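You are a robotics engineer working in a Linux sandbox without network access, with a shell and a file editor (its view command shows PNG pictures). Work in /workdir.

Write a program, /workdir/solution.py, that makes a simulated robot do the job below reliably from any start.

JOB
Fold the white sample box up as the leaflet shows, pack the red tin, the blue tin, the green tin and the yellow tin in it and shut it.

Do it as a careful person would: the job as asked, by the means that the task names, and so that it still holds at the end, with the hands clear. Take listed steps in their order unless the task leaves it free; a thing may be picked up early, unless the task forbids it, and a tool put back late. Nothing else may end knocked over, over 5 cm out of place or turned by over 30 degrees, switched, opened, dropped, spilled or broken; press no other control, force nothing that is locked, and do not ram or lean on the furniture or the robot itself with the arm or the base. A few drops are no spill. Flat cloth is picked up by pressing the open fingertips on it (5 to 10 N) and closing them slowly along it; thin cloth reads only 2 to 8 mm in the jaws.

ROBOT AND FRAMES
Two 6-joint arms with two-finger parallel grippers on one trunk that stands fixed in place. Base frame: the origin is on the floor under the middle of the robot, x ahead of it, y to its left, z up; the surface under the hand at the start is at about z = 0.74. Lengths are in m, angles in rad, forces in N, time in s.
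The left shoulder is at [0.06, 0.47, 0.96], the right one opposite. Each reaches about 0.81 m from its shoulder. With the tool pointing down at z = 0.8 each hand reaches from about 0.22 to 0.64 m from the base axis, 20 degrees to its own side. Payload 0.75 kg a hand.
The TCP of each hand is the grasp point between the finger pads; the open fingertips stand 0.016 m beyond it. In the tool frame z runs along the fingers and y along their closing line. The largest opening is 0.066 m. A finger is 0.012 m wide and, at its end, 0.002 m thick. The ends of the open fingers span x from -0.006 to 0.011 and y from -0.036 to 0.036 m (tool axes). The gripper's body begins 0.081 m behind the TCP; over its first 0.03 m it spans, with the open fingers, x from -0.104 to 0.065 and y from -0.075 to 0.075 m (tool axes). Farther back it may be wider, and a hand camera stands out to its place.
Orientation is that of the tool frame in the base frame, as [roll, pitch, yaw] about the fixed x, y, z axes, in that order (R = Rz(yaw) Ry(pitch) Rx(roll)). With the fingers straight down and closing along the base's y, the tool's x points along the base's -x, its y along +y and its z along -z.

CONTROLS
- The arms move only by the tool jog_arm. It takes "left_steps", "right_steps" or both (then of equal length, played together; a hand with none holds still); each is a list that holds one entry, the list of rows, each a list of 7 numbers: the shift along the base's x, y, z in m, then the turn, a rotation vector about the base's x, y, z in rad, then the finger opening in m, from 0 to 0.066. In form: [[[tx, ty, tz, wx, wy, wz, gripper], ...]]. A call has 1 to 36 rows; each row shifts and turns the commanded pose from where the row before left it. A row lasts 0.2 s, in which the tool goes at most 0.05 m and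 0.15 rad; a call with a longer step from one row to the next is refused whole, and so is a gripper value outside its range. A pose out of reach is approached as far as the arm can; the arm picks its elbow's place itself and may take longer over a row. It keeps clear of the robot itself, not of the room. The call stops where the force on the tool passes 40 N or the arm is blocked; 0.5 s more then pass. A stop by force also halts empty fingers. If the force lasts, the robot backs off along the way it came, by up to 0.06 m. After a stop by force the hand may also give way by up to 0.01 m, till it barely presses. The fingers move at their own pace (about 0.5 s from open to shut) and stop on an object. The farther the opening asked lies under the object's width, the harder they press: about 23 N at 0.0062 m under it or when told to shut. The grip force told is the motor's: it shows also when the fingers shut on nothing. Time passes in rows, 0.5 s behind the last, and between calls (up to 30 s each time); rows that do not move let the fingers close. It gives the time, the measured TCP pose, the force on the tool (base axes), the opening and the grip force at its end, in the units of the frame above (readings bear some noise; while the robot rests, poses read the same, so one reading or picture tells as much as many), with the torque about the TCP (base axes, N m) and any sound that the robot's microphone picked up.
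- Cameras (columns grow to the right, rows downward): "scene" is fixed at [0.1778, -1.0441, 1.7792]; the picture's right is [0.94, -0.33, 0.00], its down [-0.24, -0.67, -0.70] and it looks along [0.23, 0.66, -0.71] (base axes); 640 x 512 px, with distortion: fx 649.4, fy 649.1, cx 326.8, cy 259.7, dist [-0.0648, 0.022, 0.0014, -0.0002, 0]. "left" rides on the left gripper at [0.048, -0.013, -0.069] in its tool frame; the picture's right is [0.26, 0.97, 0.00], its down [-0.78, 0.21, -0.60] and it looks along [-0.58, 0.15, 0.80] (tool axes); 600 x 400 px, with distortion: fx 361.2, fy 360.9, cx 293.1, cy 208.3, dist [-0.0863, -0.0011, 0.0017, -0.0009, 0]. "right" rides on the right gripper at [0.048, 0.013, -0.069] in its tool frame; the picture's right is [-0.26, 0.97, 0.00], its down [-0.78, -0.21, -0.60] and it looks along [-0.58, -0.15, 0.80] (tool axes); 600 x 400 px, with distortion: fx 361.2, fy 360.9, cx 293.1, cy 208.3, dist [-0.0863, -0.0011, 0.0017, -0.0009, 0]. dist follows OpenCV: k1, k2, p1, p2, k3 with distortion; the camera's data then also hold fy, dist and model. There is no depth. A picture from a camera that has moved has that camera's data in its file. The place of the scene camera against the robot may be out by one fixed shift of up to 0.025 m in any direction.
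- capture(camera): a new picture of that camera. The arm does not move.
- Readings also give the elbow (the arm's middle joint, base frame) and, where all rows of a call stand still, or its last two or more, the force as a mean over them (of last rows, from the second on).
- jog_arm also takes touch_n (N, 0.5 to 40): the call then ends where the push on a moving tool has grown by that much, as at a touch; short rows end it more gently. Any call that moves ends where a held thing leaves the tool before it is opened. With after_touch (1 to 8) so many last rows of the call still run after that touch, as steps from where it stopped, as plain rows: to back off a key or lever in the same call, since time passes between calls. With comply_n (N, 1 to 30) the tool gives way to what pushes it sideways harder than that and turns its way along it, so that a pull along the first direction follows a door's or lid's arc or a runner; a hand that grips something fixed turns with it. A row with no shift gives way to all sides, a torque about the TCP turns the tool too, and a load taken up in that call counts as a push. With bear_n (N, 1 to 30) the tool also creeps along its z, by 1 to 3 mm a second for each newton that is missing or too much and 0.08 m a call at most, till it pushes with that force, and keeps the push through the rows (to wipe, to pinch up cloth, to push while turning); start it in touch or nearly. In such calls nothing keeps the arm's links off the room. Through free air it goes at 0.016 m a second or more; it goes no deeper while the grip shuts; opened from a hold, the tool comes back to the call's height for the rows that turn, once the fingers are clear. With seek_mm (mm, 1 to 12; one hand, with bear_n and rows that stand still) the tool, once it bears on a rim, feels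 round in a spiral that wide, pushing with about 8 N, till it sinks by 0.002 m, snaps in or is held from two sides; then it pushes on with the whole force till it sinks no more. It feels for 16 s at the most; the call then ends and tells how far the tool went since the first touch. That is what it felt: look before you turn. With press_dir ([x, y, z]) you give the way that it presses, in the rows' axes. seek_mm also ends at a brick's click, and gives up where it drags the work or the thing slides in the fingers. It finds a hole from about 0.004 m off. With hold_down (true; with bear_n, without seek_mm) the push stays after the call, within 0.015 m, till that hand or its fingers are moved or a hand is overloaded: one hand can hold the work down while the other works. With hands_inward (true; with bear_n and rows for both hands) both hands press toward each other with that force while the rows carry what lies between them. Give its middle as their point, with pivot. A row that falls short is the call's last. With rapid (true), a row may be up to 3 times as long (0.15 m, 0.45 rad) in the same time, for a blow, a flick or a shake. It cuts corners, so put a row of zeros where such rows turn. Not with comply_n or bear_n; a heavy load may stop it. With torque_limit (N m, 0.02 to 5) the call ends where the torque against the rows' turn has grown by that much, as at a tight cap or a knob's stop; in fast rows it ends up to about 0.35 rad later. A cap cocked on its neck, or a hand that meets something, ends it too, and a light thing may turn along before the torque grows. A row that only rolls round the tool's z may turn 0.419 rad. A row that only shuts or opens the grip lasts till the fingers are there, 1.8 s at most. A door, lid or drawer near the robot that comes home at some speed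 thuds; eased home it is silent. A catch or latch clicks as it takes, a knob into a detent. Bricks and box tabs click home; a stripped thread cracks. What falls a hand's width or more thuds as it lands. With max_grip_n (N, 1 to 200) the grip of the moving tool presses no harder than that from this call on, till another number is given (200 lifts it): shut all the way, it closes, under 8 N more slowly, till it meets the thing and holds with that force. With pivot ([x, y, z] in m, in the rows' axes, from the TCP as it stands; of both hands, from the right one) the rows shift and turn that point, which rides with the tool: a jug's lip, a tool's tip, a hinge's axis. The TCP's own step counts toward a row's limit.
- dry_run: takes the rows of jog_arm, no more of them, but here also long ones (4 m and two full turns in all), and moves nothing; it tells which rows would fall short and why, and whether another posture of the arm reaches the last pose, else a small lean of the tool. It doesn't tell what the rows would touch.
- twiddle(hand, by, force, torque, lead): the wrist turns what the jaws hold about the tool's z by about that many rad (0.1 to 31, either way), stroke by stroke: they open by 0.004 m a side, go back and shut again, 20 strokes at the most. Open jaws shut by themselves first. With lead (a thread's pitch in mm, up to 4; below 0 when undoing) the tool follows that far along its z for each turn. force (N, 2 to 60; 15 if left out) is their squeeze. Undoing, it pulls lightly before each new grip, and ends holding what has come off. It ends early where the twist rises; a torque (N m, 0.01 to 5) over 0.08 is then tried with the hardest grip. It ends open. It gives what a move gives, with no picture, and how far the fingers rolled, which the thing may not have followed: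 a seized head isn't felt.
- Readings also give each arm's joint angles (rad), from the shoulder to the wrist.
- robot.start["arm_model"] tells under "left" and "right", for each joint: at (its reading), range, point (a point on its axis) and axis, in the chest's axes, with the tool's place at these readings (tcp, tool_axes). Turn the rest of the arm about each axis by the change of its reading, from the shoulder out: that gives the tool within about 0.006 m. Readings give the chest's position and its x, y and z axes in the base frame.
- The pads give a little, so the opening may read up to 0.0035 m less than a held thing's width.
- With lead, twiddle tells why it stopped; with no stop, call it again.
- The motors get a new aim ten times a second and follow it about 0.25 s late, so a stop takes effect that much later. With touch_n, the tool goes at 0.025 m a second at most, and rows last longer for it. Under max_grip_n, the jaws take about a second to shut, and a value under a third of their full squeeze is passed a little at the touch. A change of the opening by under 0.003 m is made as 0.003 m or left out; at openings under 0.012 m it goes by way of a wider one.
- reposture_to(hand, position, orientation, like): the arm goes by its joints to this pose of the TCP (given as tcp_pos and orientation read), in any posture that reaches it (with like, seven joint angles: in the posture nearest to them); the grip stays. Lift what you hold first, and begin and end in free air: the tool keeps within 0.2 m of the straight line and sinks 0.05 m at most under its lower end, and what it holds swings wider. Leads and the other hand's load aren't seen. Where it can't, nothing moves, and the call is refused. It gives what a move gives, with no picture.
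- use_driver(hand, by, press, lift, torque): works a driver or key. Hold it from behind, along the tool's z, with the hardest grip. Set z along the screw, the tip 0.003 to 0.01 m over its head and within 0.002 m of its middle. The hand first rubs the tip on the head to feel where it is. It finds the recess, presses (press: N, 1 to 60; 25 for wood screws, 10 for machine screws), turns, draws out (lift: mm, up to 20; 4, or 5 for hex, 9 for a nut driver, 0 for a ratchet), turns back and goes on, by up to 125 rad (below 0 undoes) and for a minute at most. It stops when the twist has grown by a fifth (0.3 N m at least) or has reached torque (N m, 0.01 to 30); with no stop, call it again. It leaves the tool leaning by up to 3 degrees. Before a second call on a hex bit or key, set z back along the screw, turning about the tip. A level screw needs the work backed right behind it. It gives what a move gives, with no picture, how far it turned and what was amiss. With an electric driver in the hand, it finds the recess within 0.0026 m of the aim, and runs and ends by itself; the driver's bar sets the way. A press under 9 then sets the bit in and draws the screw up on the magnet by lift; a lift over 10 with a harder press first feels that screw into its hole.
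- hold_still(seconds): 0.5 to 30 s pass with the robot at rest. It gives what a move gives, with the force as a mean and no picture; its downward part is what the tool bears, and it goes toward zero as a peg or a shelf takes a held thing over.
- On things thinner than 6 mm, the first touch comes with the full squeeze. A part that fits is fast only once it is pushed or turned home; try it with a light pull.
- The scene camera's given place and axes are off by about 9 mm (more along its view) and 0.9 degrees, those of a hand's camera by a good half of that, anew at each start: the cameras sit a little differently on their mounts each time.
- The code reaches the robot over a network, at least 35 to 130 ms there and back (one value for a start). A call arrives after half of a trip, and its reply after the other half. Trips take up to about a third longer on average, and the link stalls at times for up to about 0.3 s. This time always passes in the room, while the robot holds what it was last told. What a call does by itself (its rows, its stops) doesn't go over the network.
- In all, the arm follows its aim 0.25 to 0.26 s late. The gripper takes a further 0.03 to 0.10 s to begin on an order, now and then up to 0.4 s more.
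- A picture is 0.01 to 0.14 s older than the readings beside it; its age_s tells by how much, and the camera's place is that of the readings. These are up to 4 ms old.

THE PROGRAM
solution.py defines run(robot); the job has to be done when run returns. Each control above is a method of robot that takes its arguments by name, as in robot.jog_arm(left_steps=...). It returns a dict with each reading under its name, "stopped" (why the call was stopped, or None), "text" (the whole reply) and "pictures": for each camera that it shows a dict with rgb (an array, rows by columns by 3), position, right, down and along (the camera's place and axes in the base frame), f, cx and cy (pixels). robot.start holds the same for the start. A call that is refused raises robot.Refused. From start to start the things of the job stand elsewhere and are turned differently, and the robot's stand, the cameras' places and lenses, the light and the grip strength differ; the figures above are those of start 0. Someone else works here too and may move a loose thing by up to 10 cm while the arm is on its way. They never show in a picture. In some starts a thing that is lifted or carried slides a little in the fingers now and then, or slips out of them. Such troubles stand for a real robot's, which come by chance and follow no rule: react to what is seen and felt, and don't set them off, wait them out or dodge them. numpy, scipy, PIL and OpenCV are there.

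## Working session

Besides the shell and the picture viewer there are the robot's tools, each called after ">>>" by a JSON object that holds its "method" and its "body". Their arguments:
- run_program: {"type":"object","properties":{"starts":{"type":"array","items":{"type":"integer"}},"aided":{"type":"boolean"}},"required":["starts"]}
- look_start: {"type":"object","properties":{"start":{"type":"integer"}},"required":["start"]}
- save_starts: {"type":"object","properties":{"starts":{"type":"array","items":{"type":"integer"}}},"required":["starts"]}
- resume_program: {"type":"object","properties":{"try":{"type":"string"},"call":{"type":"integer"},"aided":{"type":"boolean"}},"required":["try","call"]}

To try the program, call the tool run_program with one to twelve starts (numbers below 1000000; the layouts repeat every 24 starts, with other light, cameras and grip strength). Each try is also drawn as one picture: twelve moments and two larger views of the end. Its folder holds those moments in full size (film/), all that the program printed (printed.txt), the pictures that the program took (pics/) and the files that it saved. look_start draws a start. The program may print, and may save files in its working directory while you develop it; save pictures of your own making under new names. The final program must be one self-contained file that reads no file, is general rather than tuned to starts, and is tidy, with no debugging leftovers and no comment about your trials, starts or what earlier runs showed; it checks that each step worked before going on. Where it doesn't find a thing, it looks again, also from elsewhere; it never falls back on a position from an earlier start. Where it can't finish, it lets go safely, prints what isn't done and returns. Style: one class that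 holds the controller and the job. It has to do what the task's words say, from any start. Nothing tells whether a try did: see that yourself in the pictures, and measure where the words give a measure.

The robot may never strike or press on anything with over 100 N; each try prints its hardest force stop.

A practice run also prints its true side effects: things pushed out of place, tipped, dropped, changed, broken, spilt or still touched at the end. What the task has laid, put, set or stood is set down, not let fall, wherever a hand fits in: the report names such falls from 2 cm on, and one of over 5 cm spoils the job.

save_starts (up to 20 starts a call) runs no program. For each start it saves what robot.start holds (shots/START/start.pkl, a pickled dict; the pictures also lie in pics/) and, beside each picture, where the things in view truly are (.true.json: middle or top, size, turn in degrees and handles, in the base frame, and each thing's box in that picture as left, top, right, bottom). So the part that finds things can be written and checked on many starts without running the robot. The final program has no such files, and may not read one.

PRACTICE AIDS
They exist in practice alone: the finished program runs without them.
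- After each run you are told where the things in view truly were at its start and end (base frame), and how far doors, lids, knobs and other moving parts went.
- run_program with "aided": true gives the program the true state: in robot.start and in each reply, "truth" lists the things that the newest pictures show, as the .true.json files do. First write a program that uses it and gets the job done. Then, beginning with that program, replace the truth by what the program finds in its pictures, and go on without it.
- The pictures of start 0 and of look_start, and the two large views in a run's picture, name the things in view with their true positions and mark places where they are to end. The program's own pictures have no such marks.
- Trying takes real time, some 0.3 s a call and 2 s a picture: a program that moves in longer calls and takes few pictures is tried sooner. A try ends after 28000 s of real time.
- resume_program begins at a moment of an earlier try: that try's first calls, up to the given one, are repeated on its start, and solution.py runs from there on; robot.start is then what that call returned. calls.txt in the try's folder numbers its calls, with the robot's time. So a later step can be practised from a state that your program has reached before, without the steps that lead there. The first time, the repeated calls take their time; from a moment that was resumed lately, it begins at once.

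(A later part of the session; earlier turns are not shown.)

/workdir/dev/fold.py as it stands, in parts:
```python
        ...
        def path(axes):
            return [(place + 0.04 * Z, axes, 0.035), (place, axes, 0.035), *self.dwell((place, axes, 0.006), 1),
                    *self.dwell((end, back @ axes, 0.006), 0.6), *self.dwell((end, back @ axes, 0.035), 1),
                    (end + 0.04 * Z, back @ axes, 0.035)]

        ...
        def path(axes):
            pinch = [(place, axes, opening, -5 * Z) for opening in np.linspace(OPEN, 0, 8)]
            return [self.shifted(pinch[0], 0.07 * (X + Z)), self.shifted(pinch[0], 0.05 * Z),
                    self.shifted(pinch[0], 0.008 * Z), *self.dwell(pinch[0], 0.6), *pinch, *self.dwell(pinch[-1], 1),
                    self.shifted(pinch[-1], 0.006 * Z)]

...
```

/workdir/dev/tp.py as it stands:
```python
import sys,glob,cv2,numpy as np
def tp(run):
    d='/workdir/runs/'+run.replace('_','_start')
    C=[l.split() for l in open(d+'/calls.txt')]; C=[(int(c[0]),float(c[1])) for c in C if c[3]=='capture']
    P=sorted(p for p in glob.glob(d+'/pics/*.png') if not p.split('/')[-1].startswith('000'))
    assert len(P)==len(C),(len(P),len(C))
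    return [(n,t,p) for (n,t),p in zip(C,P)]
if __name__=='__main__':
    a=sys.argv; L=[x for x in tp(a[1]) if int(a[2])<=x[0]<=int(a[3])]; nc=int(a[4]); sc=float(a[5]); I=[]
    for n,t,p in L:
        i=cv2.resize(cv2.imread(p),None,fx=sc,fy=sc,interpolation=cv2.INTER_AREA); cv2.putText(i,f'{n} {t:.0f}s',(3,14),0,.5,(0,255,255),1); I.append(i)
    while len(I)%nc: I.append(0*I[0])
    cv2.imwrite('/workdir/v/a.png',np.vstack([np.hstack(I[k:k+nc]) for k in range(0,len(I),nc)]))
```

View /workdir/v/a.png

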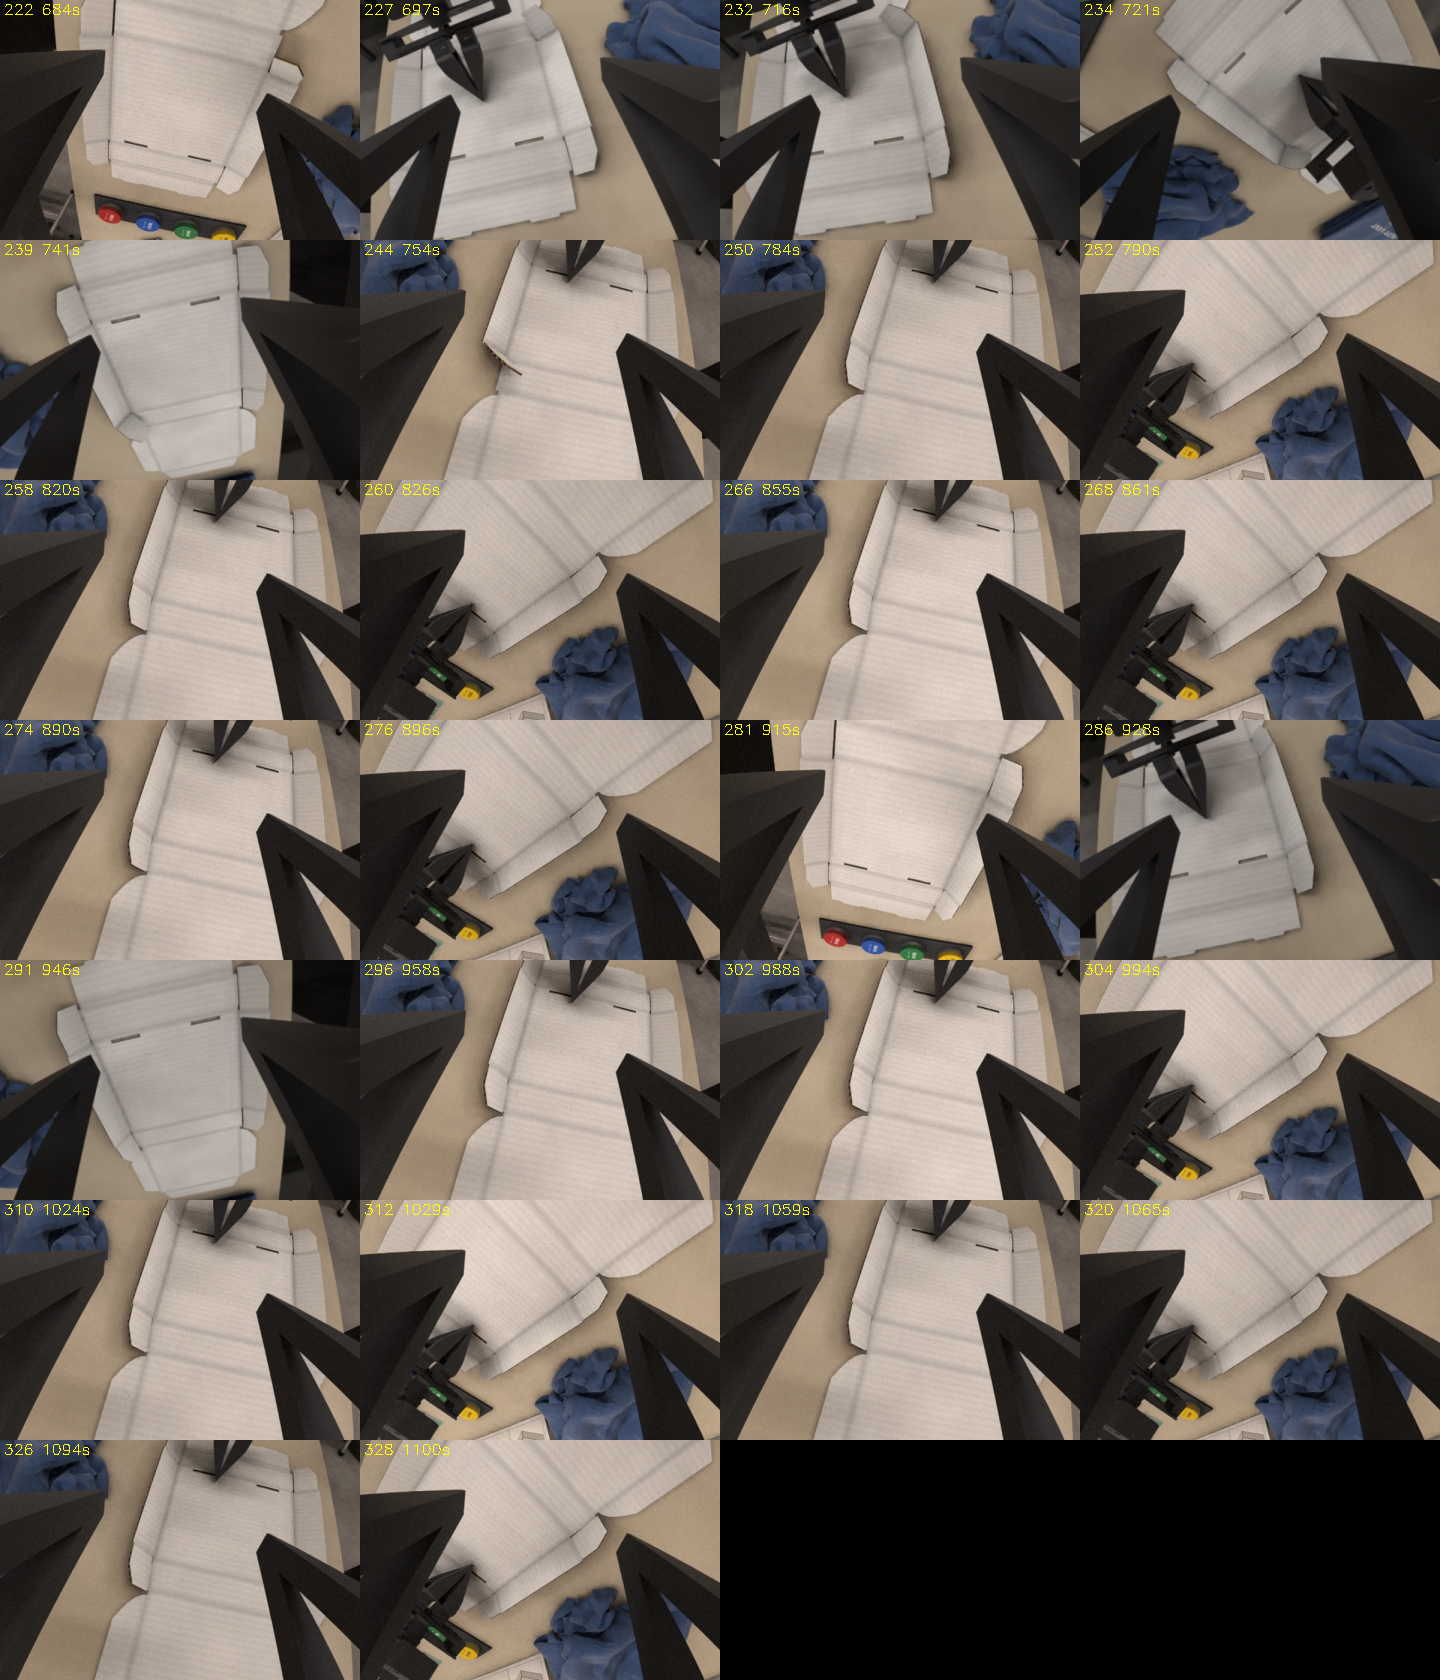

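```bash
cd /workdir && cat dev/lab.py | head -70; cat dev/q.sh; cat dev/devtail.py | head -90; ls runs/094_start2 runs/093_start2
```

```text
import sys,pickle,numpy as np,cv2
sys.path.insert(0,'/workdir/dev')
import build
from vis import mosaic
STATE=''
exec(compile(build.source()+open(build.D+'devtail.py').read(),'/workdir/solution.py','exec'))
def getlog(run,start='*'): return pickle.load(open(build.rundir(run,start)+'/log.pkl','rb'))
def getstates(run,start='*'): return pickle.load(open(build.rundir(run,start)+'/states.pkl','rb'))
def getdev(run,n,start='*'):
    st=getstates(run,start)[n]
    class R: start=st['reading']
    s=Dev(R); s.__dict__.update(st); return s
def pics(run,start='*',lo=0,hi=9999,cams=None):
    out=[]
    for n,(name,k,r) in getlog(run,start).items():
        if name=='capture' and lo<=n<=hi and (not cams or k['camera'][0] in cams):
            im=r['pictures'][k['camera']]['rgb']; im=getrgb(run,start,n,k['camera']) if im is None else im.copy(); cv2.putText(im,f"{n} {k['camera']}",(5,20),0,0.7,(255,0,0),2); out.append(im)
    return out


import functools,glob,os
@functools.lru_cache(64)
def picfiles(run,start='*'):
    caps=[n for n,(name,k,r) in getlog(run,start).items() if name=='capture']
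    fs=sorted(glob.glob(build.rundir(run,start)+'/pics/*.png'),key=lambda f:int(os.path.basename(f).split('_')[0]))
    return dict(zip(caps,fs[-len(caps):]))
def getrgb(run,start,n,cam):
    f=picfiles(run,start)[n]; assert cam in os.path.basename(f)
    return cv2.imread(f)[...,::-1].copy()
_L=functools.lru_cache(16)(getlog); _S=functools.lru_cache(16)(getstates)
def devat(run,start,n):
    st=copy.deepcopy(_S(run,start)[n])
    class R: start=st['reading']
    s=Dev(R); s.__dict__.update(st); return s
def viewat(s,run,start,n):
    name,k,r=_L(run,start)[n]; h=k['camera']; s.reading=_S(run,start)[n]['reading']
    return s.make_view(h,dict(r['pictures'][h],rgb=getrgb(run,start,n,h)))
#!/bin/bash
# q.sh RUN START LO HI [names to drop]
grep -v -e '<travel' -e snap -e take_over -e ': fit' -e ': left' -e ': right' /workdir/runs/$(printf %03d $1)_start$2/notes.txt | awk -F: "\$1>=$3 && \$1<=$4" | sed -E "s/ (${5:-zz})\??=-?[0-9]+//g; s/ [a-zA-Z]+\??=-?[12]\b//g; s/ t0//" | cut -c1-${6:-150}


import sys, pickle, copy, time, traceback, base64, zlib
np.set_printoptions(suppress=True, linewidth=200, precision=4)
def rd(v,n=0): 
    a=np.round(np.asarray(v,float),n); return (a.astype(int) if n==0 else a).tolist()
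T0=time.time(); MAXSTOP=4; LIMIT=4200; SPLIT=0; HALT=False; CHEAT=False; VIEWS=1
NOSTATE=('robot','log','states','names','parents','creases','outlines','carries','edge_point','edge_out','edge_panel','edge_crease','card_point','card_panel','notes')
TN={'left side':'side left','right side':'side right','left front ear':'front ear left','right front ear':'front ear right','left back ear':'back ear left','right back ear':'back ear right','front wall':'front','wall top':'rim','inner wall':'inner','back wall':'back','lid':'lid','left lid wing':'wing left','right lid wing':'wing right','tuck flap':'flap','lid flap':'flap'}
SHORT={'side left':'sL','side right':'sR','front ear left':'feL','front ear right':'feR','back ear left':'beL','back ear right':'beR','wing left':'wL','wing right':'wR'}
class Dev(BoxPacker):
    def __init__(s,robot):
        s.log={}; s.states={}; s.n=0; s.notes=[]; s.tr={}
        if STATE:
            st=pickle.loads(zlib.decompress(base64.b64decode(STATE)))
            class R: start=st['reading']
            super().__init__(R); s.robot=robot; s.__dict__.update(st)
            if 'left_tcp_pos' in robot.start:
                d=max(np.abs(np.array(robot.start[h+'_tcp_pos'])-s.reading[h+'_tcp_pos']).max() for h in HANDS)
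                if d>0.0005: print('resume differs',d)
                s.reading=robot.start
        else: super().__init__(robot)
        s.log[s.n]=('start',{},dict(robot.start,pictures={})); s.eat(robot.start)
    def eat(s,r):
        for t in r.get('truth',[]): s.tr[t['name'].replace('white sample box ','')]=dict(t,n=s.n)
    def keep(s):
        st={k:v for k,v in s.__dict__.items() if k not in NOSTATE}
        st['reading']={k:v for k,v in s.reading.items() if k not in('pictures','arm_model','text')}
        s.states[s.n]=copy.deepcopy(st)
    def mark(s,name):
        s.keep(); print(f'== {name} @{s.n} t={s.reading["time_s"]:.0f}')
    def note(s,*a): s.notes.append(f'{s.n}: '+' '.join(map(str,a)))
    def call(s,name,**k):
        if time.time()-T0>LIMIT: raise SystemError('real time')
        r=super().call(name,**k); s.n+=1; s.log[s.n]=(name,k,dict(r,pictures={c:dict(p,rgb=None) for c,p in r.get('pictures',{}).items()})); s.eat(r); s.keep()
        if name!='capture': s.note(*[f"{h[0]}{rd(s.inbox(s.tip(h)[0]))} e{rd((s.tip(h)[0]-s.tip(h,s.goal[h])[0])@s.box_axes*1000)} g{r[h+'_grip_width']*1000:.0f} F{np.linalg.norm(r[h+'_wrist_force']):.0f}" for h in HANDS if h+'_steps' in k],s.truth(),'<'+[f.name for f in traceback.extract_stack() if f.name not in('call','drive','move','press','play','work','perform')][-1])
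        for key in r:
            if 'reach' in key: s.note(key[:23],r[key]); s.reaches=getattr(s,'reaches',0)+1; s.reaches<3 and print(s.n,key[:23],r[key])
        if r['stopped']:
            (s.note if 'held thing' in r['stopped'] and not s.carrying else print)(s.n,'STOP',r['stopped'][11:60])
            s.stops=getattr(s,'stops',0)+('held thing' not in r['stopped'])
            if s.stops>MAXSTOP: raise SystemError('stops')
            if HALT and 'held thing' not in r['stopped']: raise SystemError('stop')
        for key in r:
            if 'sound' in key or 'heard' in key: print(s.n,key,r[key])
        return r
    def off(s):
        t=copy.copy(s); t.use_truth(); dp=(s.box_place-t.box_place)[:2]*1000; dy=np.degrees(s.box_yaw()-t.box_yaw())
        e={k:(s.angle(k),t.angle(k)) for k in s.names[1:]}; e['inner']=tuple(np.add(e['inner'],e.pop('rim'))+e['front']); e['lid']=tuple(np.add(e['lid'],e['back']))
        return f"d{rd(dp)} {dy:.1f} "+' '.join(f"{'*'*(k in s.touched)}{SHORT.get(k,k)}={a:.0f}/{b:.0f}" for k,(a,b) in e.items() if abs(a-b)>3), np.abs(dp).max()>6 or abs(dy)>2 or any(abs(a-b)>12 for a,b in e.values())
    def refit(s,views,touched,far,trust=5):
        sh,ag=r=super().refit(views,touched,far,trust); s.note('refit',len(views),'far'*far,[t for t in touched if t not in s.touched] or '',f"{ag.sum():.0f}/{sh.sum()}",s.off()[0] if s.tr else ''); return r
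    def recognise(s,views):
        r=super().recognise(views)
        if r and s.tr and s.off()[1]:
            print(s.n,'PERC',s.off()[0])
            if CHEAT: s.use_truth()
        if not s.tr: s.note('seen',r,rd(s.box_place*1000),rd(np.degrees(s.box_yaw())),' '.join(f"{SHORT.get(k,k)}={s.angle(k):.0f}" for k in s.names if abs(s.angle(k))>2.5))
        return r
    def look(s,hand,*a,**k):
        s.acted=s.n
        try: super().look(hand,*a,**k)
        except Unfinished as e:
            if not CHEAT or isinstance(e,Stopped): raise
            print(s.n,'PERC unrecognised'); s.use_truth(); s.touched=()
    def snap(s,hand):
        v=super().snap(hand); s.note('snap',hand,'touched',s.touched); return v
    def work(s,hand,poses,*a,**k):
        if not SPLIT:
            for i in range(10,len(poses)-1):
                if poses[i] is poses[i-10] and poses[i+1] is not poses[i]: super().work(hand,poses[:i-3],*a,**k); return super().work(hand,poses[i:],*a,**k)
            return super().work(hand,poses,*a,**k)
        for i in range(0,len(poses),SPLIT): r=super().work(hand,poses[i:i+SPLIT],*a,**k)
        return r
    def choose(s,hand,wishes,path,moving=None,*a,**k):
        try: return super().choose(hand,wishes,path,moving,*a,**k)
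        except Unfinished:
            o=OTHER[hand]
            for A in(wishes[0],wishes[0]*[-1,-1,1]):
                T=[]
                for p in path(A):
                    grip=p[2]; q=s.joints_for(hand,*p[:2]); T.append([*np.degrees(np.minimum(q-JOINT_LOW,JOINT_HIGH-q)),1000*s.room_gap(s.hand_points(p[:2],grip)[1]),1000*s.hand_distance(s.card_points(moving),p[:2],grip)[1],1000*s.arm_gap({hand:q,o:s.joints(o)},{hand:grip,o:s.grip[o]})])
                print('  why (joints, room, card, arm):',rd(np.min(T,0)),'at',rd(np.argmin(T,0)))
            raise
    def find_cloth(s,views):
        c,a=super().find_cloth(views); s.note('cloth',len(c),(a<0.004).sum(),rd(a.min()*1000) if len(a) else '',rd(c[a.argmin()]*1000) if len(a) else ''); return c,a
    def sight_tins(s,v):
        r=super().sight_tins(v); s.note('tins',[(c,rd((s.tins[c]-s.tr[c+' tin']['centre'][:2])*1000)) for c in r if r[c][0]>ROUND and c+' tin' in s.tr]); return r
    def let_go(s):
        print(s.n,'LETGO',sys.exc_info()[1],[f.name for f in traceback.extract_tb(sys.exc_info()[2])][2:-1]); super().let_go()
runs/093_start2:
calls.txt
film
film.png
log.pkl
notes.txt
pics
printed.txt
solution.py
states.pkl

runs/094_start2:
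calls.txt
film
film.png
log.pkl
notes.txt
pics
printed.txt
solution.py
states.pkl
```

```bash
cd /workdir && sed -n 735,826p solution.py; sed -n 960,1004p solution.py; sed -n 1944,1993p solution.py
```

```text
        agrees = good & (np.abs(miss + jacobian @ step) < 1.2)
        return [np.bincount(panel, count, len(self.names)) for count in (None, agrees)]

    @staticmethod
    def edge_evidence(view):
        """How surely each pixel lies where card ends, for each of 16 directions, and on a thin brown cut face."""
        x, y = np.meshgrid(np.arange(-7, 8.0), np.arange(-7, 8.0))
        drops = []
        for angle in np.arange(16) * np.pi / 8:
            across, along = x * np.cos(angle) + y * np.sin(angle), y * np.cos(angle) - x * np.sin(angle)
            kernel = -across * np.exp(-0.5 * (across ** 2 + (along / 2.5) ** 2))
            drops.append(cv2.filter2D(view["card"], -1, 2 * kernel / np.abs(kernel).sum()))
        drops = np.array(drops)
        beside_card = cv2.dilate(cv2.blur(view["card"], (3, 3)), np.ones((7, 7))) > 0.45
        brown = cv2.morphologyEx(cv2.blur(view["pale"], (3, 3)), cv2.MORPH_BLACKHAT, np.ones((11, 11)))
        return np.clip(np.r_[drops * (drops > 0.85 * drops.max(0)) * beside_card, [1.5 * brown]] / 0.12 - 0.25, 0, 1)

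    def support(self, view, chosen, folds, shifts, blur):
        """How well a view bears out the chosen edge points for each of many sets of angles and shifts."""
        evidence = np.array([cv2.dilate(layer, np.ones((blur, blur))) for layer in view["evidence"]])
        scores = []
        for part in np.array_split(np.arange(len(folds)), len(folds) * len(chosen) // 30000 + 1):
            _, pixels, across, shows, cut = self.edges(view, chosen, folds[part], shifts[part])
            column, row = np.int32(pixels[shows] + 0.5).T
            direction = np.int32(np.round(np.arctan2(*across[shows].T[::-1]) * 8 / np.pi))
            found = evidence[direction % 16, row, column] * np.where(cut[shows], evidence[16, row, column], 1)
            scores.append(np.bincount(np.nonzero(shows)[0], found - 0.4, len(part)))
        return np.concatenate(scores)

    def search(self, views, chosen, ranges, blur=3, trust=5):
        """Tries all combinations of some creases' angles (degrees) and shifts "x" and "y" (mm), and takes the best.

        trust tells how many edge points it takes to outweigh one radian's change from the expected angles.
        """
        grids = np.meshgrid(*(np.arange(low, high + 0.1, step) for low, high, step in ranges.values()))
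        folds, shifts = np.tile(self.fold, (grids[0].size, 1)), np.zeros((grids[0].size, 3))
        for name, grid in zip(ranges, grids):
            if name in self.names:
                folds[:, self.names.index(name)] = np.radians(grid.ravel())
            else:
                shifts[:, "xy".index(name)] = grid.ravel() / 1000
        for every, kept in ((7, 60), (1, 1)):
            support = sum(self.support(view, np.flatnonzero(chosen)[::every], folds, shifts, blur) for view in views)
            best = np.argsort(trust * np.abs(folds - self.fold).sum(1) - every * support)[:kept]
            folds, shifts = folds[best], shifts[best]
        self.box_place, self.box_axes = self.box_place + shifts[0], self.box_axes @ self.turn(Z * folds[0, 0])
        self.fold = np.r_[0, folds[0, 1:]]

    def carried(self, names):
        """Which panels move with those named."""
        return self.carries[[self.names.index(name) for name in names]].any(0)

    def refit(self, views, touched, far, trust):
        """Fits the box to some views: its place, near or far from where it was, and the creases that were touched."""
        firm = ~self.carried(touched)[self.edge_panel]
        self.box_place, self.box_axes = np.r_[self.box_place[:2], TABLE + CARD / 2], self.turn(Z * self.box_yaw())
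        for view in views:
            view["pose"] = self.camera(view["hand"], view["q"])
        if far:
            self.expect(dict.fromkeys(touched, 0))
            self.search(views, firm, {"x": (-120, 120, 8), "y": (-120, 120, 8), "floor": (-45, 45, 3)}, 11)
        self.search(views, firm, {"x": (-15, 15, 3), "y": (-15, 15, 3), "floor": (-6, 6, 1.2)})
        self.fit_box(views, "card", (6, 4, 3), 0.01, 0.0005, 0.01, 0.001, firm)
        for ranges in CREASE_SEARCHES:
            if set(ranges) & set(touched):
                later = [name for name in touched if self.names.index(name) > self.names.index([*ranges][-1])]
                self.search(views, ~self.carried(later)[self.edge_panel], ranges, trust=trust)
        bend = np.where([name in touched for name in self.names], 0.25, 0.05)
        return self.fit_box(views, "card", (6, 4, 3, 2, 2), 0.005, 0.0005, bend, 0.001)

    def recognise(self, views):
        """Fits the box to some views, ever more freely, and keeps the best fit; returns whether that is a good one."""
        best = before = (0, self.box_place, self.box_axes, self.fold)
        for view in views:
            view["evidence"] = self.edge_evidence(view)
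        searches = [(self.touched, False, trust) for trust in (50, 5) if self.touched]
        for touched, far, trust in [((), False, 5), *searches, (self.touched, True, 5)]:
            if far and best[0]:
                break
            _, self.box_place, self.box_axes, self.fold = before
            for handicap in (20, 35):
                showing, agreeing = self.refit(views, touched, far, trust)
                merit = agreeing.sum() - 0.7 * showing.sum() - handicap
                if merit > best[0]:
                    best = merit, self.box_place, self.box_axes, self.fold
                amiss = tuple(itertools.compress(self.names, agreeing + 8 < 0.5 * showing))
                if "floor" in amiss or set(amiss) <= set(self.touched):
                    break
                touched, far = touched + amiss, False
        _, self.box_place, self.box_axes, self.fold = best
        return best[0] > 0


    # ------------------------------------------------------------------ getting ready

    def viewpoint(self, hand, target, axes, distance):
        """Place of the fingertips at which the camera has a target in the free part of its picture."""
        ray = self.turn(CAMERA_TURN[hand]) @ self.unit([0, -0.18, 1])
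        return target - axes @ (CAMERA_PLACE[hand] - TIP + distance * ray)

    def point_camera(self, hand, target, azimuth, slant, distance):
        """Has a camera look at a target toward an azimuth, slanting from straight down (degrees)."""
        to_tool = self.tool_axes(self.turn(CAMERA_TURN[hand]) @ [0, -0.1, 1], Y).T

        def path(sight):
            axes = sight @ to_tool
            return [(target - distance * sight[:, 2] - axes @ (CAMERA_PLACE[hand] - TIP), axes, OPEN)]

        wishes = [self.pointing(azimuth, slant, roll) for roll in (0, 20, -20, 40, -40, 65, -65, 90)]
        self.travel(hand, *path(self.choose(hand, wishes, path, None, 0.03))[0])

    def sights(self, hand, panels):
        """Targets (mm from the box's middle), azimuths, slants and distances from which a hand sees some panels."""
        lid, side = self.angle("back") + self.angle("lid"), SIDE[hand]
        if hand == "left" and ("lid" in panels or lid > 15):
            target = (0, np.interp(lid, [100, 170], [110, 20]), 70)
            ways = (-10, 30, 0.34), (-90, 5, 0.35), (-45, 35, 0.36), (-25, 20, 0.39)
        else:
            x, y, _ = self.in_box(self.card_points()[self.card_panel == self.names.index(panels[0])].mean(0))
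            target = (0.6 * x, np.clip(0.5 * y + 35 * side, -55, 55), 20)
            ways = (-90 * side, 28, 0.27), (-55 * side, 30, 0.28), (-110 * side, 38, 0.27), (-60 * side, 15, 0.38)
        return [(target, *way) for way in ways]

    def look(self, hand, panels=("floor",), sights=None):
        """Fits the box to what a hand's camera shows of it; what was touched is looked at from two places."""
        views = []
        for target, azimuth, slant, distance in sights or self.sights(hand, panels):
            with contextlib.suppress(Hemmed):
                self.point_camera(hand, self.at(*target), azimuth + np.degrees(self.box_yaw()), slant, distance)
                views = [*views[-1:], self.snap(hand)]
                if len(views) > bool(self.touched) and self.recognise(views):
                    self.touched = ()
                    return
        raise Unfinished("the box was not recognised")

    def watch(self):
        """Looks at the box with the left hand, from where that is out of the right one's way."""

    # ------------------------------------------------------------------ the job

    def steps(self):
        yield self.get_ready
        yield self.lay_out
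        yield self.bring_blank
        for step, which in itertools.product((self.lift_side, self.fold_side), ("right", "left")):
            yield functools.partial(step, which)
        for end in ("back", "front"):
            for which in ("right", "left"):
                yield functools.partial(self.fold_ear, end, which)
        yield self.fold_front
        self.bench = np.array(BENCH)
        yield self.fold_back
        for which in ("right", "left"):
            yield functools.partial(self.fold_wing, which)
        yield self.fold_flap
        yield self.clear
        for colour in TINS:
            yield functools.partial(self.pack_tin, colour)
        yield self.shut_lid
        yield self.clear

    def let_go(self):
        """Sets down what is held, and takes both hands clear as far as they can be."""
        for move in (self.set_tin_down, functools.partial(self.back_off, "right"), self.clear):
            with contextlib.suppress(Unfinished, self.robot.Refused):
                move()

    def do(self, step):
        """Does a step; if it fails, once more from the beginning with the hands clear."""
        try:
            step()
        except (Unfinished, self.robot.Refused):
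            self.let_go()
            step()

    def do_job(self):
        try:
            for step in self.steps():
                self.do(step)
            print("The box is folded, packed and shut.")
        except (Unfinished, self.robot.Refused) as trouble:
            self.let_go()
            print(f"The box is not packed and shut: {trouble}.")


def run(robot):
    BoxPacker(robot).do_job()
```

```bash
cd /workdir && for s in 2 26 74; do echo "== 094 $s"; grep -n -E "turn_ear|crease_side|sweep_side" runs/094_start$s/notes.txt | head -14 | cut -c1-190; done; for s in 2 26 74; do echo "== $s"; n=$(grep -E "<turn_ear" runs/094_start$s/notes.txt | head -1 | cut -d: -f1); awk -F: "\$1>=$n && \$1<=$n+6" runs/094_start$s/notes.txt | grep refit | cut -c1-160; done; for s in 98 122; do python3 - <<E
import sys; sys.path.insert(0,'dev')
from tp import tp
print([(n,round(t),p.split('/')[-1][4:5]) for n,t,p in tp('095_$s') if 95<n<330])
E
done
```

```text
== 094 2
263:213: l[-2, -3, 5] e[0, -4, 3] g0 F22 r[54, -48, 32] e[-31, -3, -25] g66 F14 box [405, -8, 741] y-2 t0 sL=18 wL?=1 beR=54 sR=93 <sweep_side
264:214: l[-2, -3, 5] e[0, -4, 3] g0 F23 r[86, -45, 56] e[1, 0, -1] g66 F10 box [405, -8, 741] y-2 t0 sL=18 wL?=1 beR=54 sR=50 <sweep_side
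286:230: l[111, 102, 30] e[1, 2, 2] g2 F28 r[31, -60, 5] e[3, 1, 3] g0 F22 box [406, -5, 741] y-3 t0 sL?=18 wL?=1 beR=-35 sR=88 <turn_ear
287:231: l[111, 102, 29] e[1, 2, 2] g2 F23 r[31, -60, 5] e[3, 1, 3] g0 F22 box [406, -5, 741] y-3 t0 sL?=18 wL?=1 beR=-35 sR=88 <turn_ear
288:232: l[100, 103, 58] e[0, -1, -1] g30 F8 r[31, -60, 5] e[3, 1, 3] g0 F21 box [406, -5, 741] y-3 t0 sL?=18 wL?=1 beR=6 sR=50 <turn_ear
298:239: l[109, 101, 30] e[0, 1, 3] g2 F24 r[31, -60, 5] e[3, 1, 3] g0 F22 box [406, -6, 741] y-3 t0 sL?=18 wL?=1 beR=-37 sR=88 <turn_ear
299:240: l[109, 101, 30] e[0, 1, 3] g2 F23 r[31, -60, 5] e[3, 1, 3] g0 F21 box [406, -6, 741] y-3 t0 sL?=18 wL?=1 beR=-37 sR=87 <turn_ear
300:241: l[100, 104, 59] e[0, 1, 0] g30 F7 r[31, -60, 5] e[3, 1, 3] g0 F21 box [406, -5, 741] y-3 t0 sL?=18 wL?=1 beR=-6 sR=50 <turn_ear
321:257: l[-1, -2, 4] e[1, -3, 3] g0 F26 r[56, -42, 23] e[2, -1, 6] g20 F18 box [407, -8, 741] y-3 t0 sL=18 wL?=1 beR=-26 sR=145 feR=-23 <crease_side
322:258: l[-1, -2, 4] e[1, -3, 3] g0 F31 r[52, -42, 16] e[-2, -1, 0] g20 F20 box [408, -8, 741] y-3 t0 sL=18 wL?=1 beR=-72 sR=158 feR=-65 <crease_side
323:259: l[-1, -2, 4] e[1, -3, 3] g0 F26 r[90, -42, 62] e[0, -1, -3] g28 F9 box [408, -8, 741] y-3 t0 sL=18 wL?=1 beR=-24 sR=93 feR=-35 <crease_side
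336:267: l[0, -2, 5] e[2, -4, 3] g0 F22 r[-52, -44, 30] e[33, 1, -27] g66 F13 box [408, -9, 741] y-3 t0 sL=110 wL?=1 beR=-24 sR=93 feR=-35 <sweep_side
337:268: l[0, -2, 5] e[2, -4, 3] g0 F23 r[-87, -46, 55] e[-2, -1, -3] g66 F9 box [408, -9, 741] y-3 t0 sL=64 wL?=1 beR=-24 sR=93 feR=-35 <sweep_side
346:274: l[1, -2, 5] e[2, -4, 3] g0 F21 r[-55, -40, 20] e[0, 1, 4] g21 F26 box [408, -9, 741] y-3 t0 beL=-39 sL=150 wL?=1 feL=-39 beR=-24 sR=93 feR=-35 <crease_side
== 094 26
271:220: l[-2, -4, 5] e[0, -5, 3] g0 F22 r[53, -48, 31] e[-32, -3, -26] g66 F14 box [404, -10, 741] y-2 t0 sL=35 beR=17 sR=98 <sweep_side
272:221: l[-2, -4, 5] e[0, -5, 3] g0 F20 r[85, -46, 54] e[0, -1, -3] g66 F9 box [404, -10, 741] y-2 t0 sL=35 beR=17 sR=53 <sweep_side
293:237: l[110, 101, 29] e[0, 1, 2] g2 F25 r[30, -59, 5] e[2, 2, 3] g0 F26 box [404, -7, 741] y-2 t0 sL=35 beR=-36 sR=86 <turn_ear
294:238: l[100, 104, 58] e[0, 1, -1] g30 F8 r[30, -59, 5] e[2, 2, 3] g0 F25 box [404, -7, 741] y-2 t0 sL=35 sR=53 <turn_ear
315:254: l[-1, -2, 5] e[1, -2, 3] g0 F26 r[56, -41, 22] e[1, 0, 5] g20 F18 box [405, -9, 741] y-2 t0 sL=35 feR=-23 beR=-26 sR=145 <crease_side
316:255: l[0, -2, 5] e[1, -2, 3] g0 F31 r[53, -41, 16] e[-2, 0, -1] g20 F20 box [405, -9, 741] y-2 t0 sL=35 feR=-67 beR=-73 sR=159 <crease_side
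317:256: l[-1, -2, 5] e[1, -2, 3] g0 F26 r[91, -42, 62] e[1, -1, -2] g28 F8 box [405, -10, 741] y-2 t0 sL=35 feR=-36 beR=-24 sR=93 <crease_side
330:264: l[1, -2, 5] e[2, -3, 3] g0 F25 r[-66, -45, 28] e[19, 0, -29] g66 F16 box [406, -10, 741] y-2 t0 sL=77 feR=-36 beR=-24 sR=93 <sweep_side
331:265: l[1, -2, 5] e[2, -3, 3] g0 F25 r[-86, -45, 54] e[-1, -1, -3] g66 F10 box [406, -10, 741] y-2 t0 sL=64 feR=-36 beR=-24 sR=93 <sweep_side
340:271: l[1, -3, 4] e[2, -3, 3] g0 F24 r[-55, -40, 19] e[0, 1, 4] g21 F27 box [406, -11, 741] y-2 t0 feL=-41 sL=150 beL=-41 feR=-36 beR=-24 sR=93 <crease_side
341:272: l[1, -3, 4] e[2, -3, 3] g0 F23 r[-52, -40, 15] e[2, 1, -1] g20 F17 box [406, -11, 741] y-2 t0 feL=-76 sL=160 beL=-76 feR=-36 beR=-24 sR=93 <crease_side
342:273: l[1, -3, 5] e[2, -3, 3] g0 F25 r[-91, -41, 61] e[-1, -1, -3] g28 F10 box [406, -11, 741] y-2 t0 feL=-41 sL=94 beL=-42 feR=-36 beR=-24 sR=93 <crease_side
365:290: l[78, 56, 27] e[-3, 0, -3] g2 F29 r[30, -57, 5] e[2, 3, 2] g0 F22 box [407, -7, 741] y-2 t0 feL=-41 sL=94 beL?=-42 feR=-36 beR=148 sR=90 <turn_ear
366:291: l[78, 56, 27] e[-3, 0, -4] g2 F17 r[30, -57, 4] e[2, 3, 2] g0 F23 box [407, -7, 741] y-2 t0 feL=-41 sL=94 beL?=-42 feR=-36 beR=149 sR=91 <turn_ear
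== 094 74
269:220: l[-5, -5, 6] e[-2, -6, 4] g0 F24 r[52, -48, 30] e[-33, -3, -27] g66 F15 box [391, -12, 741] y-3 t0 sL=15 sR=93 beR=51 <sweep_side
270:221: l[-5, -5, 6] e[-1, -6, 4] g0 F24 r[86, -46, 56] e[1, -1, -1] g66 F10 box [391, -12, 741] y-3 t0 sL=15 sR=50 beR=51 <sweep_side
292:237: l[111, 102, 29] e[1, 2, 2] g2 F29 r[30, -60, 5] e[3, 1, 3] g0 F27 box [393, -9, 741] y-3 t0 sL?=15 sR=86 beR=-35 <turn_ear
293:238: l[111, 102, 29] e[1, 2, 2] g2 F25 r[30, -60, 5] e[3, 1, 3] g0 F26 box [394, -9, 741] y-3 t0 sL?=15 sR=86 beR=-35 <turn_ear
294:239: l[100, 104, 58] e[0, 1, -1] g30 F9 r[30, -60, 5] e[3, 1, 3] g0 F25 box [394, -8, 741] y-3 t0 sL?=15 sR=50 beR=6 <turn_ear
304:246: l[109, 101, 30] e[0, 1, 2] g2 F20 r[31, -60, 5] e[4, 2, 3] g0 F24 box [394, -8, 741] y-3 t0 sL?=15 sR=85 beR=-36 <turn_ear
305:247: l[109, 101, 30] e[0, 1, 2] g2 F20 r[31, -60, 5] e[4, 2, 3] g0 F24 box [394, -8, 741] y-3 t0 sL?=15 sR=85 beR=-36 <turn_ear
306:248: l[99, 104, 58] e[-1, 0, -1] g30 F8 r[31, -60, 5] e[4, 2, 3] g0 F23 box [394, -8, 741] y-3 t0 sL?=15 sR=50 <turn_ear
327:264: l[0, -1, 5] e[1, -3, 3] g0 F29 r[56, -42, 21] e[1, -1, 5] g20 F19 box [395, -11, 741] y-3 t0 sL=15 sR=148 beR=-33 feR=-30 <crease_side
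328:265: l[1, -1, 5] e[1, -3, 3] g0 F24 r[53, -42, 16] e[-2, -1, 0] g20 F22 box [395, -11, 741] y-3 t0 sL=15 sR=159 beR=-74 feR=-66 <crease_side
329:266: l[0, -1, 5] e[1, -3, 3] g0 F24 r[91, -43, 61] e[1, -2, -3] g28 F9 box [395, -11, 741] y-3 t0 sL=15 sR=93 beR=-25 feR=-36 <crease_side
342:274: l[1, -3, 5] e[2, -3, 3] g0 F23 r[-57, -44, 29] e[28, 1, -28] g66 F13 box [396, -12, 741] y-3 t0 sL=97 sR=93 beR=-25 feR=-36 <sweep_side
343:275: l[1, -3, 5] e[2, -3, 3] g0 F25 r[-86, -46, 55] e[-1, -1, -2] g66 F10 box [396, -12, 741] y-3 t0 sL=66 sR=93 beR=-25 feR=-36 <sweep_side
352:281: l[1, -3, 5] e[3, -4, 3] g0 F23 r[-55, -41, 19] e[0, 0, 3] g21 F25 box [396, -12, 741] y-4 t0 sL=153 beL=-49 feL=-49 sR=93 beR=-25 feR=-36 <crease_side
== 2
== 26
242: refit 2   472/569 d[0, 0] 0.2 sL=41/35 *beR=-19/0 front=4/0
242: refit 2   522/564 d[0, 0] 0.2 sL=41/35 front=4/0
242: refit 2   522/564 d[0, 0] 0.2 sL=41/35 front=4/0
== 74
[(97, 283, 'r'), (102, 294, 'l'), (114, 334, 'l'), (116, 338, 'l'), (118, 341, 'l'), (120, 347, 'l'), (122, 354, 'l'), (124, 360, 'l'), (126, 363, 'l'), (128, 367, 'l'), (130, 370, 'l'), (132, 374, 'l'), (134, 382, 'l'), (136, 386, 'l'), (138, 389, 'l'), (140, 395, 'l'), (145, 416, 'r'), (147, 419, 'r'), (149, 426, 'r'), (151, 429, 'r'), (153, 432, 'r'), (155, 437, 'r'), (157, 441, 'r'), (159, 444, 'r'), (161, 448, 'r'), (164, 471, 'l'), (169, 482, 'r'), (176, 519, 'r'), (178, 522, 'r'), (180, 532, 'r'), (187, 578, 'r'), (189, 585, 'r'), (193, 602, 'l'), (198, 616, 'r'), (203, 635, 'r'), (205, 641, 'r'), (210, 661, 'r'), (215, 674, 'l'), (221, 705, 'l'), (223, 711, 'l'), (229, 741, 'l'), (231, 747, 'l'), (236, 766, 'l'), (241, 779, 'r'), (247, 809, 'r'), (249, 812, 'r'), (251, 820, 'r'), (256, 846, 'r'), (258, 849, 'r'), (264, 884, 'r'), (266, 887, 'r'), (271,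 907, 'r'), (276, 920, 'l'), (283, 953, 'l'), (285, 959, 'l'), (287, 966, 'l'), (293, 997, 'l'), (295, 1000, 'l'), (300, 1019, 'l'), (305, 1030, 'r'), (311, 1055, 'r'), (313, 1057, 'r'), (315, 1064, 'r'), (321, 1095, 'r'), (323, 1098, 'r'), (327, 1111, 'l')]
[(97, 285, 'l'), (100, 296, 'r'), (105, 307, 'l'), (117, 346, 'l'), (119, 351, 'l'), (121, 353, 'l'), (123, 360, 'l'), (125, 366, 'l'), (127, 373, 'l'), (129, 376, 'l'), (131, 379, 'l'), (133, 382, 'l'), (135, 387, 'l'), (138, 396, 'l'), (140, 399, 'l'), (142, 402, 'l'), (144, 407, 'l'), (149, 429, 'r'), (151, 432, 'r'), (153, 439, 'r'), (155, 442, 'r'), (157, 445, 'r'), (159, 450, 'r'), (161, 454, 'r'), (163, 458, 'r'), (165, 461, 'r'), (168, 481, 'l'), (173, 492, 'r'), (180, 529, 'r'), (182, 532, 'r'), (184, 542, 'r'), (191, 588, 'r'), (193, 594, 'r'), (197, 607, 'l'), (202, 620, 'r'), (207, 640, 'r'), (209, 645, 'r'), (214, 666, 'r'), (219, 679, 'l'), (225, 710, 'l'), (227, 715, 'l'), (233, 745, 'l'), (235, 751, 'l'), (240, 770, 'l'), (245, 783, 'r'), (251, 809, 'r'), (253, 815, 'r'), (255, 823, 'r'), (260, 850, 'r'), (262, 852, 'r'), (268, 888, 'r'), (270, 890, 'r'), (275, 910, 'r'), (280, 922, 'l'), (287, 956, 'l'), (289, 962, 'l'), (291, 969, 'l'), (297, 1000, 'l'), (299, 1003, 'l'), (304, 1021, 'l'), (309, 1032, 'r'), (315, 1058, 'r'), (317, 1060, 'r'), (319, 1066, 'r'), (325, 1097, 'r'), (327, 1100, 'r')]
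```

```bash
cd /workdir && sed -n 100,122p solution.py; sed -n 170,198p solution.py; sed -n 606,624p solution.py; sed -n 900,960p solution.py; sed -n 1006,1076p solution.py; sed -n 72,82p solution.py; cat runs/095_start146/pics/295_left.json
```

```text
    """The controller and the job."""

    def __init__(self, robot):
        self.robot = robot
        self.reading = robot.start
        self.calibration = {hand: np.zeros(len(ARM_SPREAD)) for hand in HANDS}
        self.aim = {hand: self.joints(hand) for hand in HANDS}
        self.goal = {hand: self.joints(hand) for hand in HANDS}
        self.way = {hand: np.ones(6) for hand in HANDS}
        self.remainder = {hand: np.zeros(6) for hand in HANDS}
        self.astray, self.touched, self.bent_ear = (), (), None
        self.carrying, self.clicks = False, 0
        self.tins, self.bench = {}, np.array(BENCH)
        self.grip = {hand: OPEN for hand in HANDS}
        self.force = {hand: np.zeros(3) for hand in HANDS}
        self.effort = dict.fromkeys(HANDS, 1.0)
        self.leaflet_foot = 0.6
        self.build_blank()
        self.box_place = np.array([0.0, 0.0, TABLE + CARD / 2])
        self.box_axes = np.eye(3)
        self.fold = np.zeros(len(self.names))

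    # ------------------------------------------------------------------ kinematics
        return np.array([waist, shoulder, bend + crank - max(cosine - 1, 0), np.arctan2(rest[1, 2], rest[0, 2]),
                         np.arccos(np.clip(rest[2, 2], -1, 1)), np.arctan2(rest[2, 1], -rest[2, 0])])

    def joints(self, hand):
        """Joint angles as read; the TCP reading tells them more finely than the encoders do."""
        axes = Rotation.from_euler("xyz", self.reading[hand + "_orientation"]).as_matrix()
        return self.solve(hand, np.array(self.reading[hand + "_tcp_pos"]), axes)

    def tip(self, hand, q=None, calibration=None):
        """True place and axes of the fingertips for read joint angles."""
        c = self.calibration[hand] if calibration is None else calibration
        _, _, tcp, axes, _ = self.links(hand, (self.joints(hand) if q is None else q) + c[:6])
        lean = self.turn([c[9], c[10], 0])
        return SHOULDER[hand] + c[6:9] + lean @ (tcp + axes @ TIP - SHOULDER[hand]), lean @ axes

    def joints_for(self, hand, place, axes):
        """The joint readings at which the fingertips truly have this pose."""
        c = self.calibration[hand]
        back = self.turn([c[9], c[10], 0]).T
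        tcp = SHOULDER[hand] + back @ (place - axes @ TIP - SHOULDER[hand] - c[6:9])
        return self.solve(hand, tcp, back @ axes) - c[:6]

    def camera(self, hand, q=None, calibration=None):
        """True place and axes (right, down, along) of a hand's camera."""
        c = self.calibration[hand] if calibration is None else calibration
        place, axes = self.tip(hand, q, c)
        return (place + axes @ (CAMERA_PLACE[hand] + c[11:14] - TIP),
                axes @ self.turn(c[14:17]) @ self.turn(CAMERA_TURN[hand]))

    def snap(self, hand):
        return self.make_view(hand, self.call("capture", camera=hand)["pictures"][hand])

    def make_view(self, hand, picture):
        """A hand camera's picture with its true pose, how white and how like card it is, and what the hands hide."""
        view = dict(picture, hand=hand, q=self.joints(hand), pose=self.camera(hand),
                    opening=self.reading[hand + "_grip_width"])
        rgb = picture["rgb"].astype(np.float32)
        white = cv2.GaussianBlur(rgb.min(2), (0, 0), 0.7)
        white /= np.percentile(white, 97)
        rgb = cv2.GaussianBlur(rgb, (0, 0), 0.7)
        bright = rgb[white > 0.6]
        rgb /= np.median(bright[np.argsort(bright[:, 0] / bright[:, 2])[:len(bright) // 5]], axis=0)
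        rgb /= np.percentile(rgb.min(2), 97)
        pale = np.minimum(rgb[..., 2] / (rgb[..., 0] + 0.01), 1.1)
        dark = cv2.morphologyEx(np.uint8(rgb.max(2) < 0.5) & self.hands_mask(view), cv2.MORPH_OPEN, np.ones((7, 7)))
        return dict(view, colour=rgb, white=white, pale=pale, card=np.sqrt(rgb.min(2)) * pale ** 2,
                    hidden=cv2.dilate(dark, np.ones((11, 11))))

        return shift

    def sight_blank(self, view, turn):
        """Finds the flat blank in a view, where it was or turned by up to so many degrees; notes its edges there."""
        view["pose"] = self.camera(view["hand"], view["q"])
        yaws, upper = self.box_yaw() + np.radians(np.arange(-turn, turn, 3)), self.edge_point[:, 2] > 0
        for search in (False, True):
            if search and self.find_blank(view, yaws) < 0.1:
                break
            showing, agreeing = self.fit_box([view], "white", (20, 14, 9, 6, 4, 3, 2), 0.05, 0.02, chosen=upper)
            if agreeing.sum() > max(80, 0.72 * showing.sum()):
                points, _, found, across, good = self.match_edges(view, "white", 2, upper)
                view["marks"] = (points[good] - self.box_place) @ self.box_axes, found[good], across[good]
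                return True
        return False

    def fit_arms(self, views, mounts):
        """Finds both arms' true geometry and the blank's pose; returns each view's share of edge points that fit."""
        size = len(ARM_SPREAD)
        centre = np.zeros((2, size))
        centre[:, 11:14] = mounts
        spread = ARM_SPREAD.copy()
        spread[11:14] = 0.0003
        levers = np.array([TIP - CAMERA_PLACE[hand] for hand in HANDS])

        def misses(values):
            arms, (x, y, yaw) = values[3:3 + 2 * size].reshape(2, size), values[:3]
            plays = values[3 + 2 * size:].reshape(-1, 6)
            prior = arms - centre
            prior[:, 11:14] += np.cross(arms[:, 14:17], levers)
            parts = []
            for view, play in zip(views, plays):
                points, found, across = view["marks"]
                pose = self.camera(view["hand"], view["q"] + play, arms[HANDS.index(view["hand"])])
                pixels = self.project(dict(view, pose=pose), points @ self.turn(Z * yaw).T + [x, y, TABLE + CARD / 2])
                parts.append(((pixels - found) * across).sum(1) / 1.5)
            return parts + [(prior / spread).ravel(), (plays / np.repeat([0.001, 0.003], 3)).ravel()]

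        guess = np.r_[self.box_place[:2], self.box_yaw(), centre.ravel(), np.zeros(6 * len(views))]
        values = least_squares(lambda v: np.concatenate(misses(v)), guess, x_scale=0.01, max_nfev=10, ftol=1e-4).x
        self.calibration = dict(zip(HANDS, values[3:3 + 2 * size].reshape(2, size)))
        self.box_place = np.array([*values[:2], TABLE + CARD / 2])
        self.box_axes = self.turn(Z * values[2])
        return [np.mean(np.abs(part) < 0.7) for part in misses(values)[:len(views)]]

    def calibrate(self, views):
        """Calibrates the arms on those views of the flat blank that agree; returns whether they are enough."""
        mounts = [self.fit_mount(hand, [view for view in views if view["hand"] == hand]) for hand in HANDS]
        for hand, mount in zip(HANDS, mounts):
            if not self.calibration[hand].any():
                self.calibration[hand][11:14] = mount
        for _ in range(2):
            box, good = (self.box_place, self.box_axes), []
            for view in views:
                if self.sight_blank(view, 18):
                    good.append(view)
                self.box_place, self.box_axes = box
            while good and min(shares := self.fit_arms(good, mounts)) < 0.8:
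                del good[int(np.argmin(shares))]
        return all(sum(view["hand"] == hand for view in good) > len(views) / 4 for hand in HANDS)

        self.look("left", sights=[((0, 0, 20), *way) for way in ways])

    def look_for_blank(self):
        """Returns a view from high up in which the flat blank was found."""
        box = self.box_place, self.box_axes
        for hand, target in (("left", (0.46, 0.06)), ("right", (0.42, 0.0)), ("left", (0.36, 0.2)),
                             ("right", (0.4, -0.15)), ("left", (0.55, 0.1))):
            self.park(OTHER[hand])
            axes = self.pointing(-50 * SIDE[hand], 0)
            self.travel(hand, self.viewpoint(hand, np.array([*target, TABLE]), axes, 0.38), axes, OPEN)
            view = self.snap(hand)
            if self.sight_blank(view, 180):
                return view
            self.box_place, self.box_axes = box
        raise Unfinished("the flat box was not found")

    def survey_poses(self, hand, count, seed):
        """Poses, as unlike one another as can be, from which the camera sees much of the blank."""
        random = np.random.default_rng(seed)
        card, poses = self.card_points(), []
        for _ in range(4000):
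            azimuth, tilt, roll, distance = random.uniform([-90, -5, -180, 0.2], [90, 45, 180, 0.29])
            axes = self.pointing(azimuth - 50 * SIDE[hand], tilt, roll)
            place = self.viewpoint(hand, self.at(0, random.uniform(-50, 110), 0), axes, distance)
            q = self.joints_for(hand, place, axes)
            if (self.joint_room(q) > 0.12 and place[2] > 0.83 and self.camera(hand, q)[1][2] @ [0, -0.18, 1] < -0.7
                    and self.free_gap(hand, q, OPEN, card) > 0.05):
                poses.append((place, axes, q))
            if len(poses) == 120:
                break
        chosen = poses[:1]
        while 0 < len(chosen) < count:
            chosen.append(max(poses, key=lambda a: min(np.linalg.norm((a[2] - b[2]) * [3, 2, 1, 1, 1, 0.5])
                                                       for b in chosen)))
        return sorted(chosen, key=lambda pose: pose[2][5])

    def survey(self, count):
        """Finds the blank and, from so many views of it by each camera, where the hands truly are."""
        for attempt in range(3):
            views = [self.look_for_blank()]
            for hand in HANDS:
                self.park(OTHER[hand])
                for place, axes, _ in self.survey_poses(hand, count + attempt, attempt):
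                    self.travel(hand, place, axes)
                    views.append(self.snap(hand))
            if self.calibrate(views):
                return
        raise Unfinished("the arms could not be calibrated on the flat box")

    def get_ready(self):
        for hand in HANDS:
            self.take_over(hand)
        self.clear()
        self.survey(6)

    def lay_out(self):
        """Finds the tins, and from them the leaflet beyond and a working place for the box beside them."""
        for colour in TINS:
            if colour not in self.tins:
                self.find_tin(colour)
        x, y = np.transpose(list(self.tins.values()))
        self.leaflet_foot = max(x.max(), np.median(x) + 0.117) + 0.075
        self.bench = np.array([BENCH[0], np.clip(y[np.argsort(np.abs(x - BENCH[0]))[:2]].max() + 0.24, BENCH[1], 0.03)])

    def bring_blank(self):
        """Brings the blank to its working place, where it lies flat on the bare table, and calibrates on it anew."""
        self.place_box("left", 0.009)
        self.free_blank()
        self.survey(9)

    # ------------------------------------------------------------------ handling the box
            (7, 10, 0))
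# Creases that are searched for together in the pictures: least and greatest angle and step in degrees.
CREASE_SEARCHES = (*({f"side {which}": (-4, 130, 2)} for which in HANDS),
                   *({f"{end} ear {which}": (-80, 130, 2)} for end in ("front", "back") for which in HANDS),
                   {"front": (0, 96, 3), "rim": (2, 82, 20), "inner": (-10, 98, 4)},
                   {"back": (0, 93, 3), "lid": (-6, 102, 1.5)},
                   *({name: (-80, 140, 2)} for name in ("wing left", "wing right", "flap")))

# Each tin's hue, the hue's reach, its least saturation and its place in the box in mm.
TINS = {"red": (0, 16, 0.42, (-40, 31)), "blue": (222, 22, 0.5, (40, 31)),
        "green": (138, 28, 0.35, (-40, -25)), "yellow": (45, 12, 0.6, (40, -25))}
{"position": [0.4782, 0.1779, 1.0], "right": [-0.9704, -0.1941, 0.1435], "down": [-0.2343, 0.9006, -0.366], "along": [-0.0582, -0.3889, -0.9195], "f": 361.2, "cx": 293.1, "cy": 208.3, "fy": 360.9, "dist": [-0.0863, -0.0011, 0.0017, -0.0009, 0], "model": "radial", "age_s": 0.107}
```

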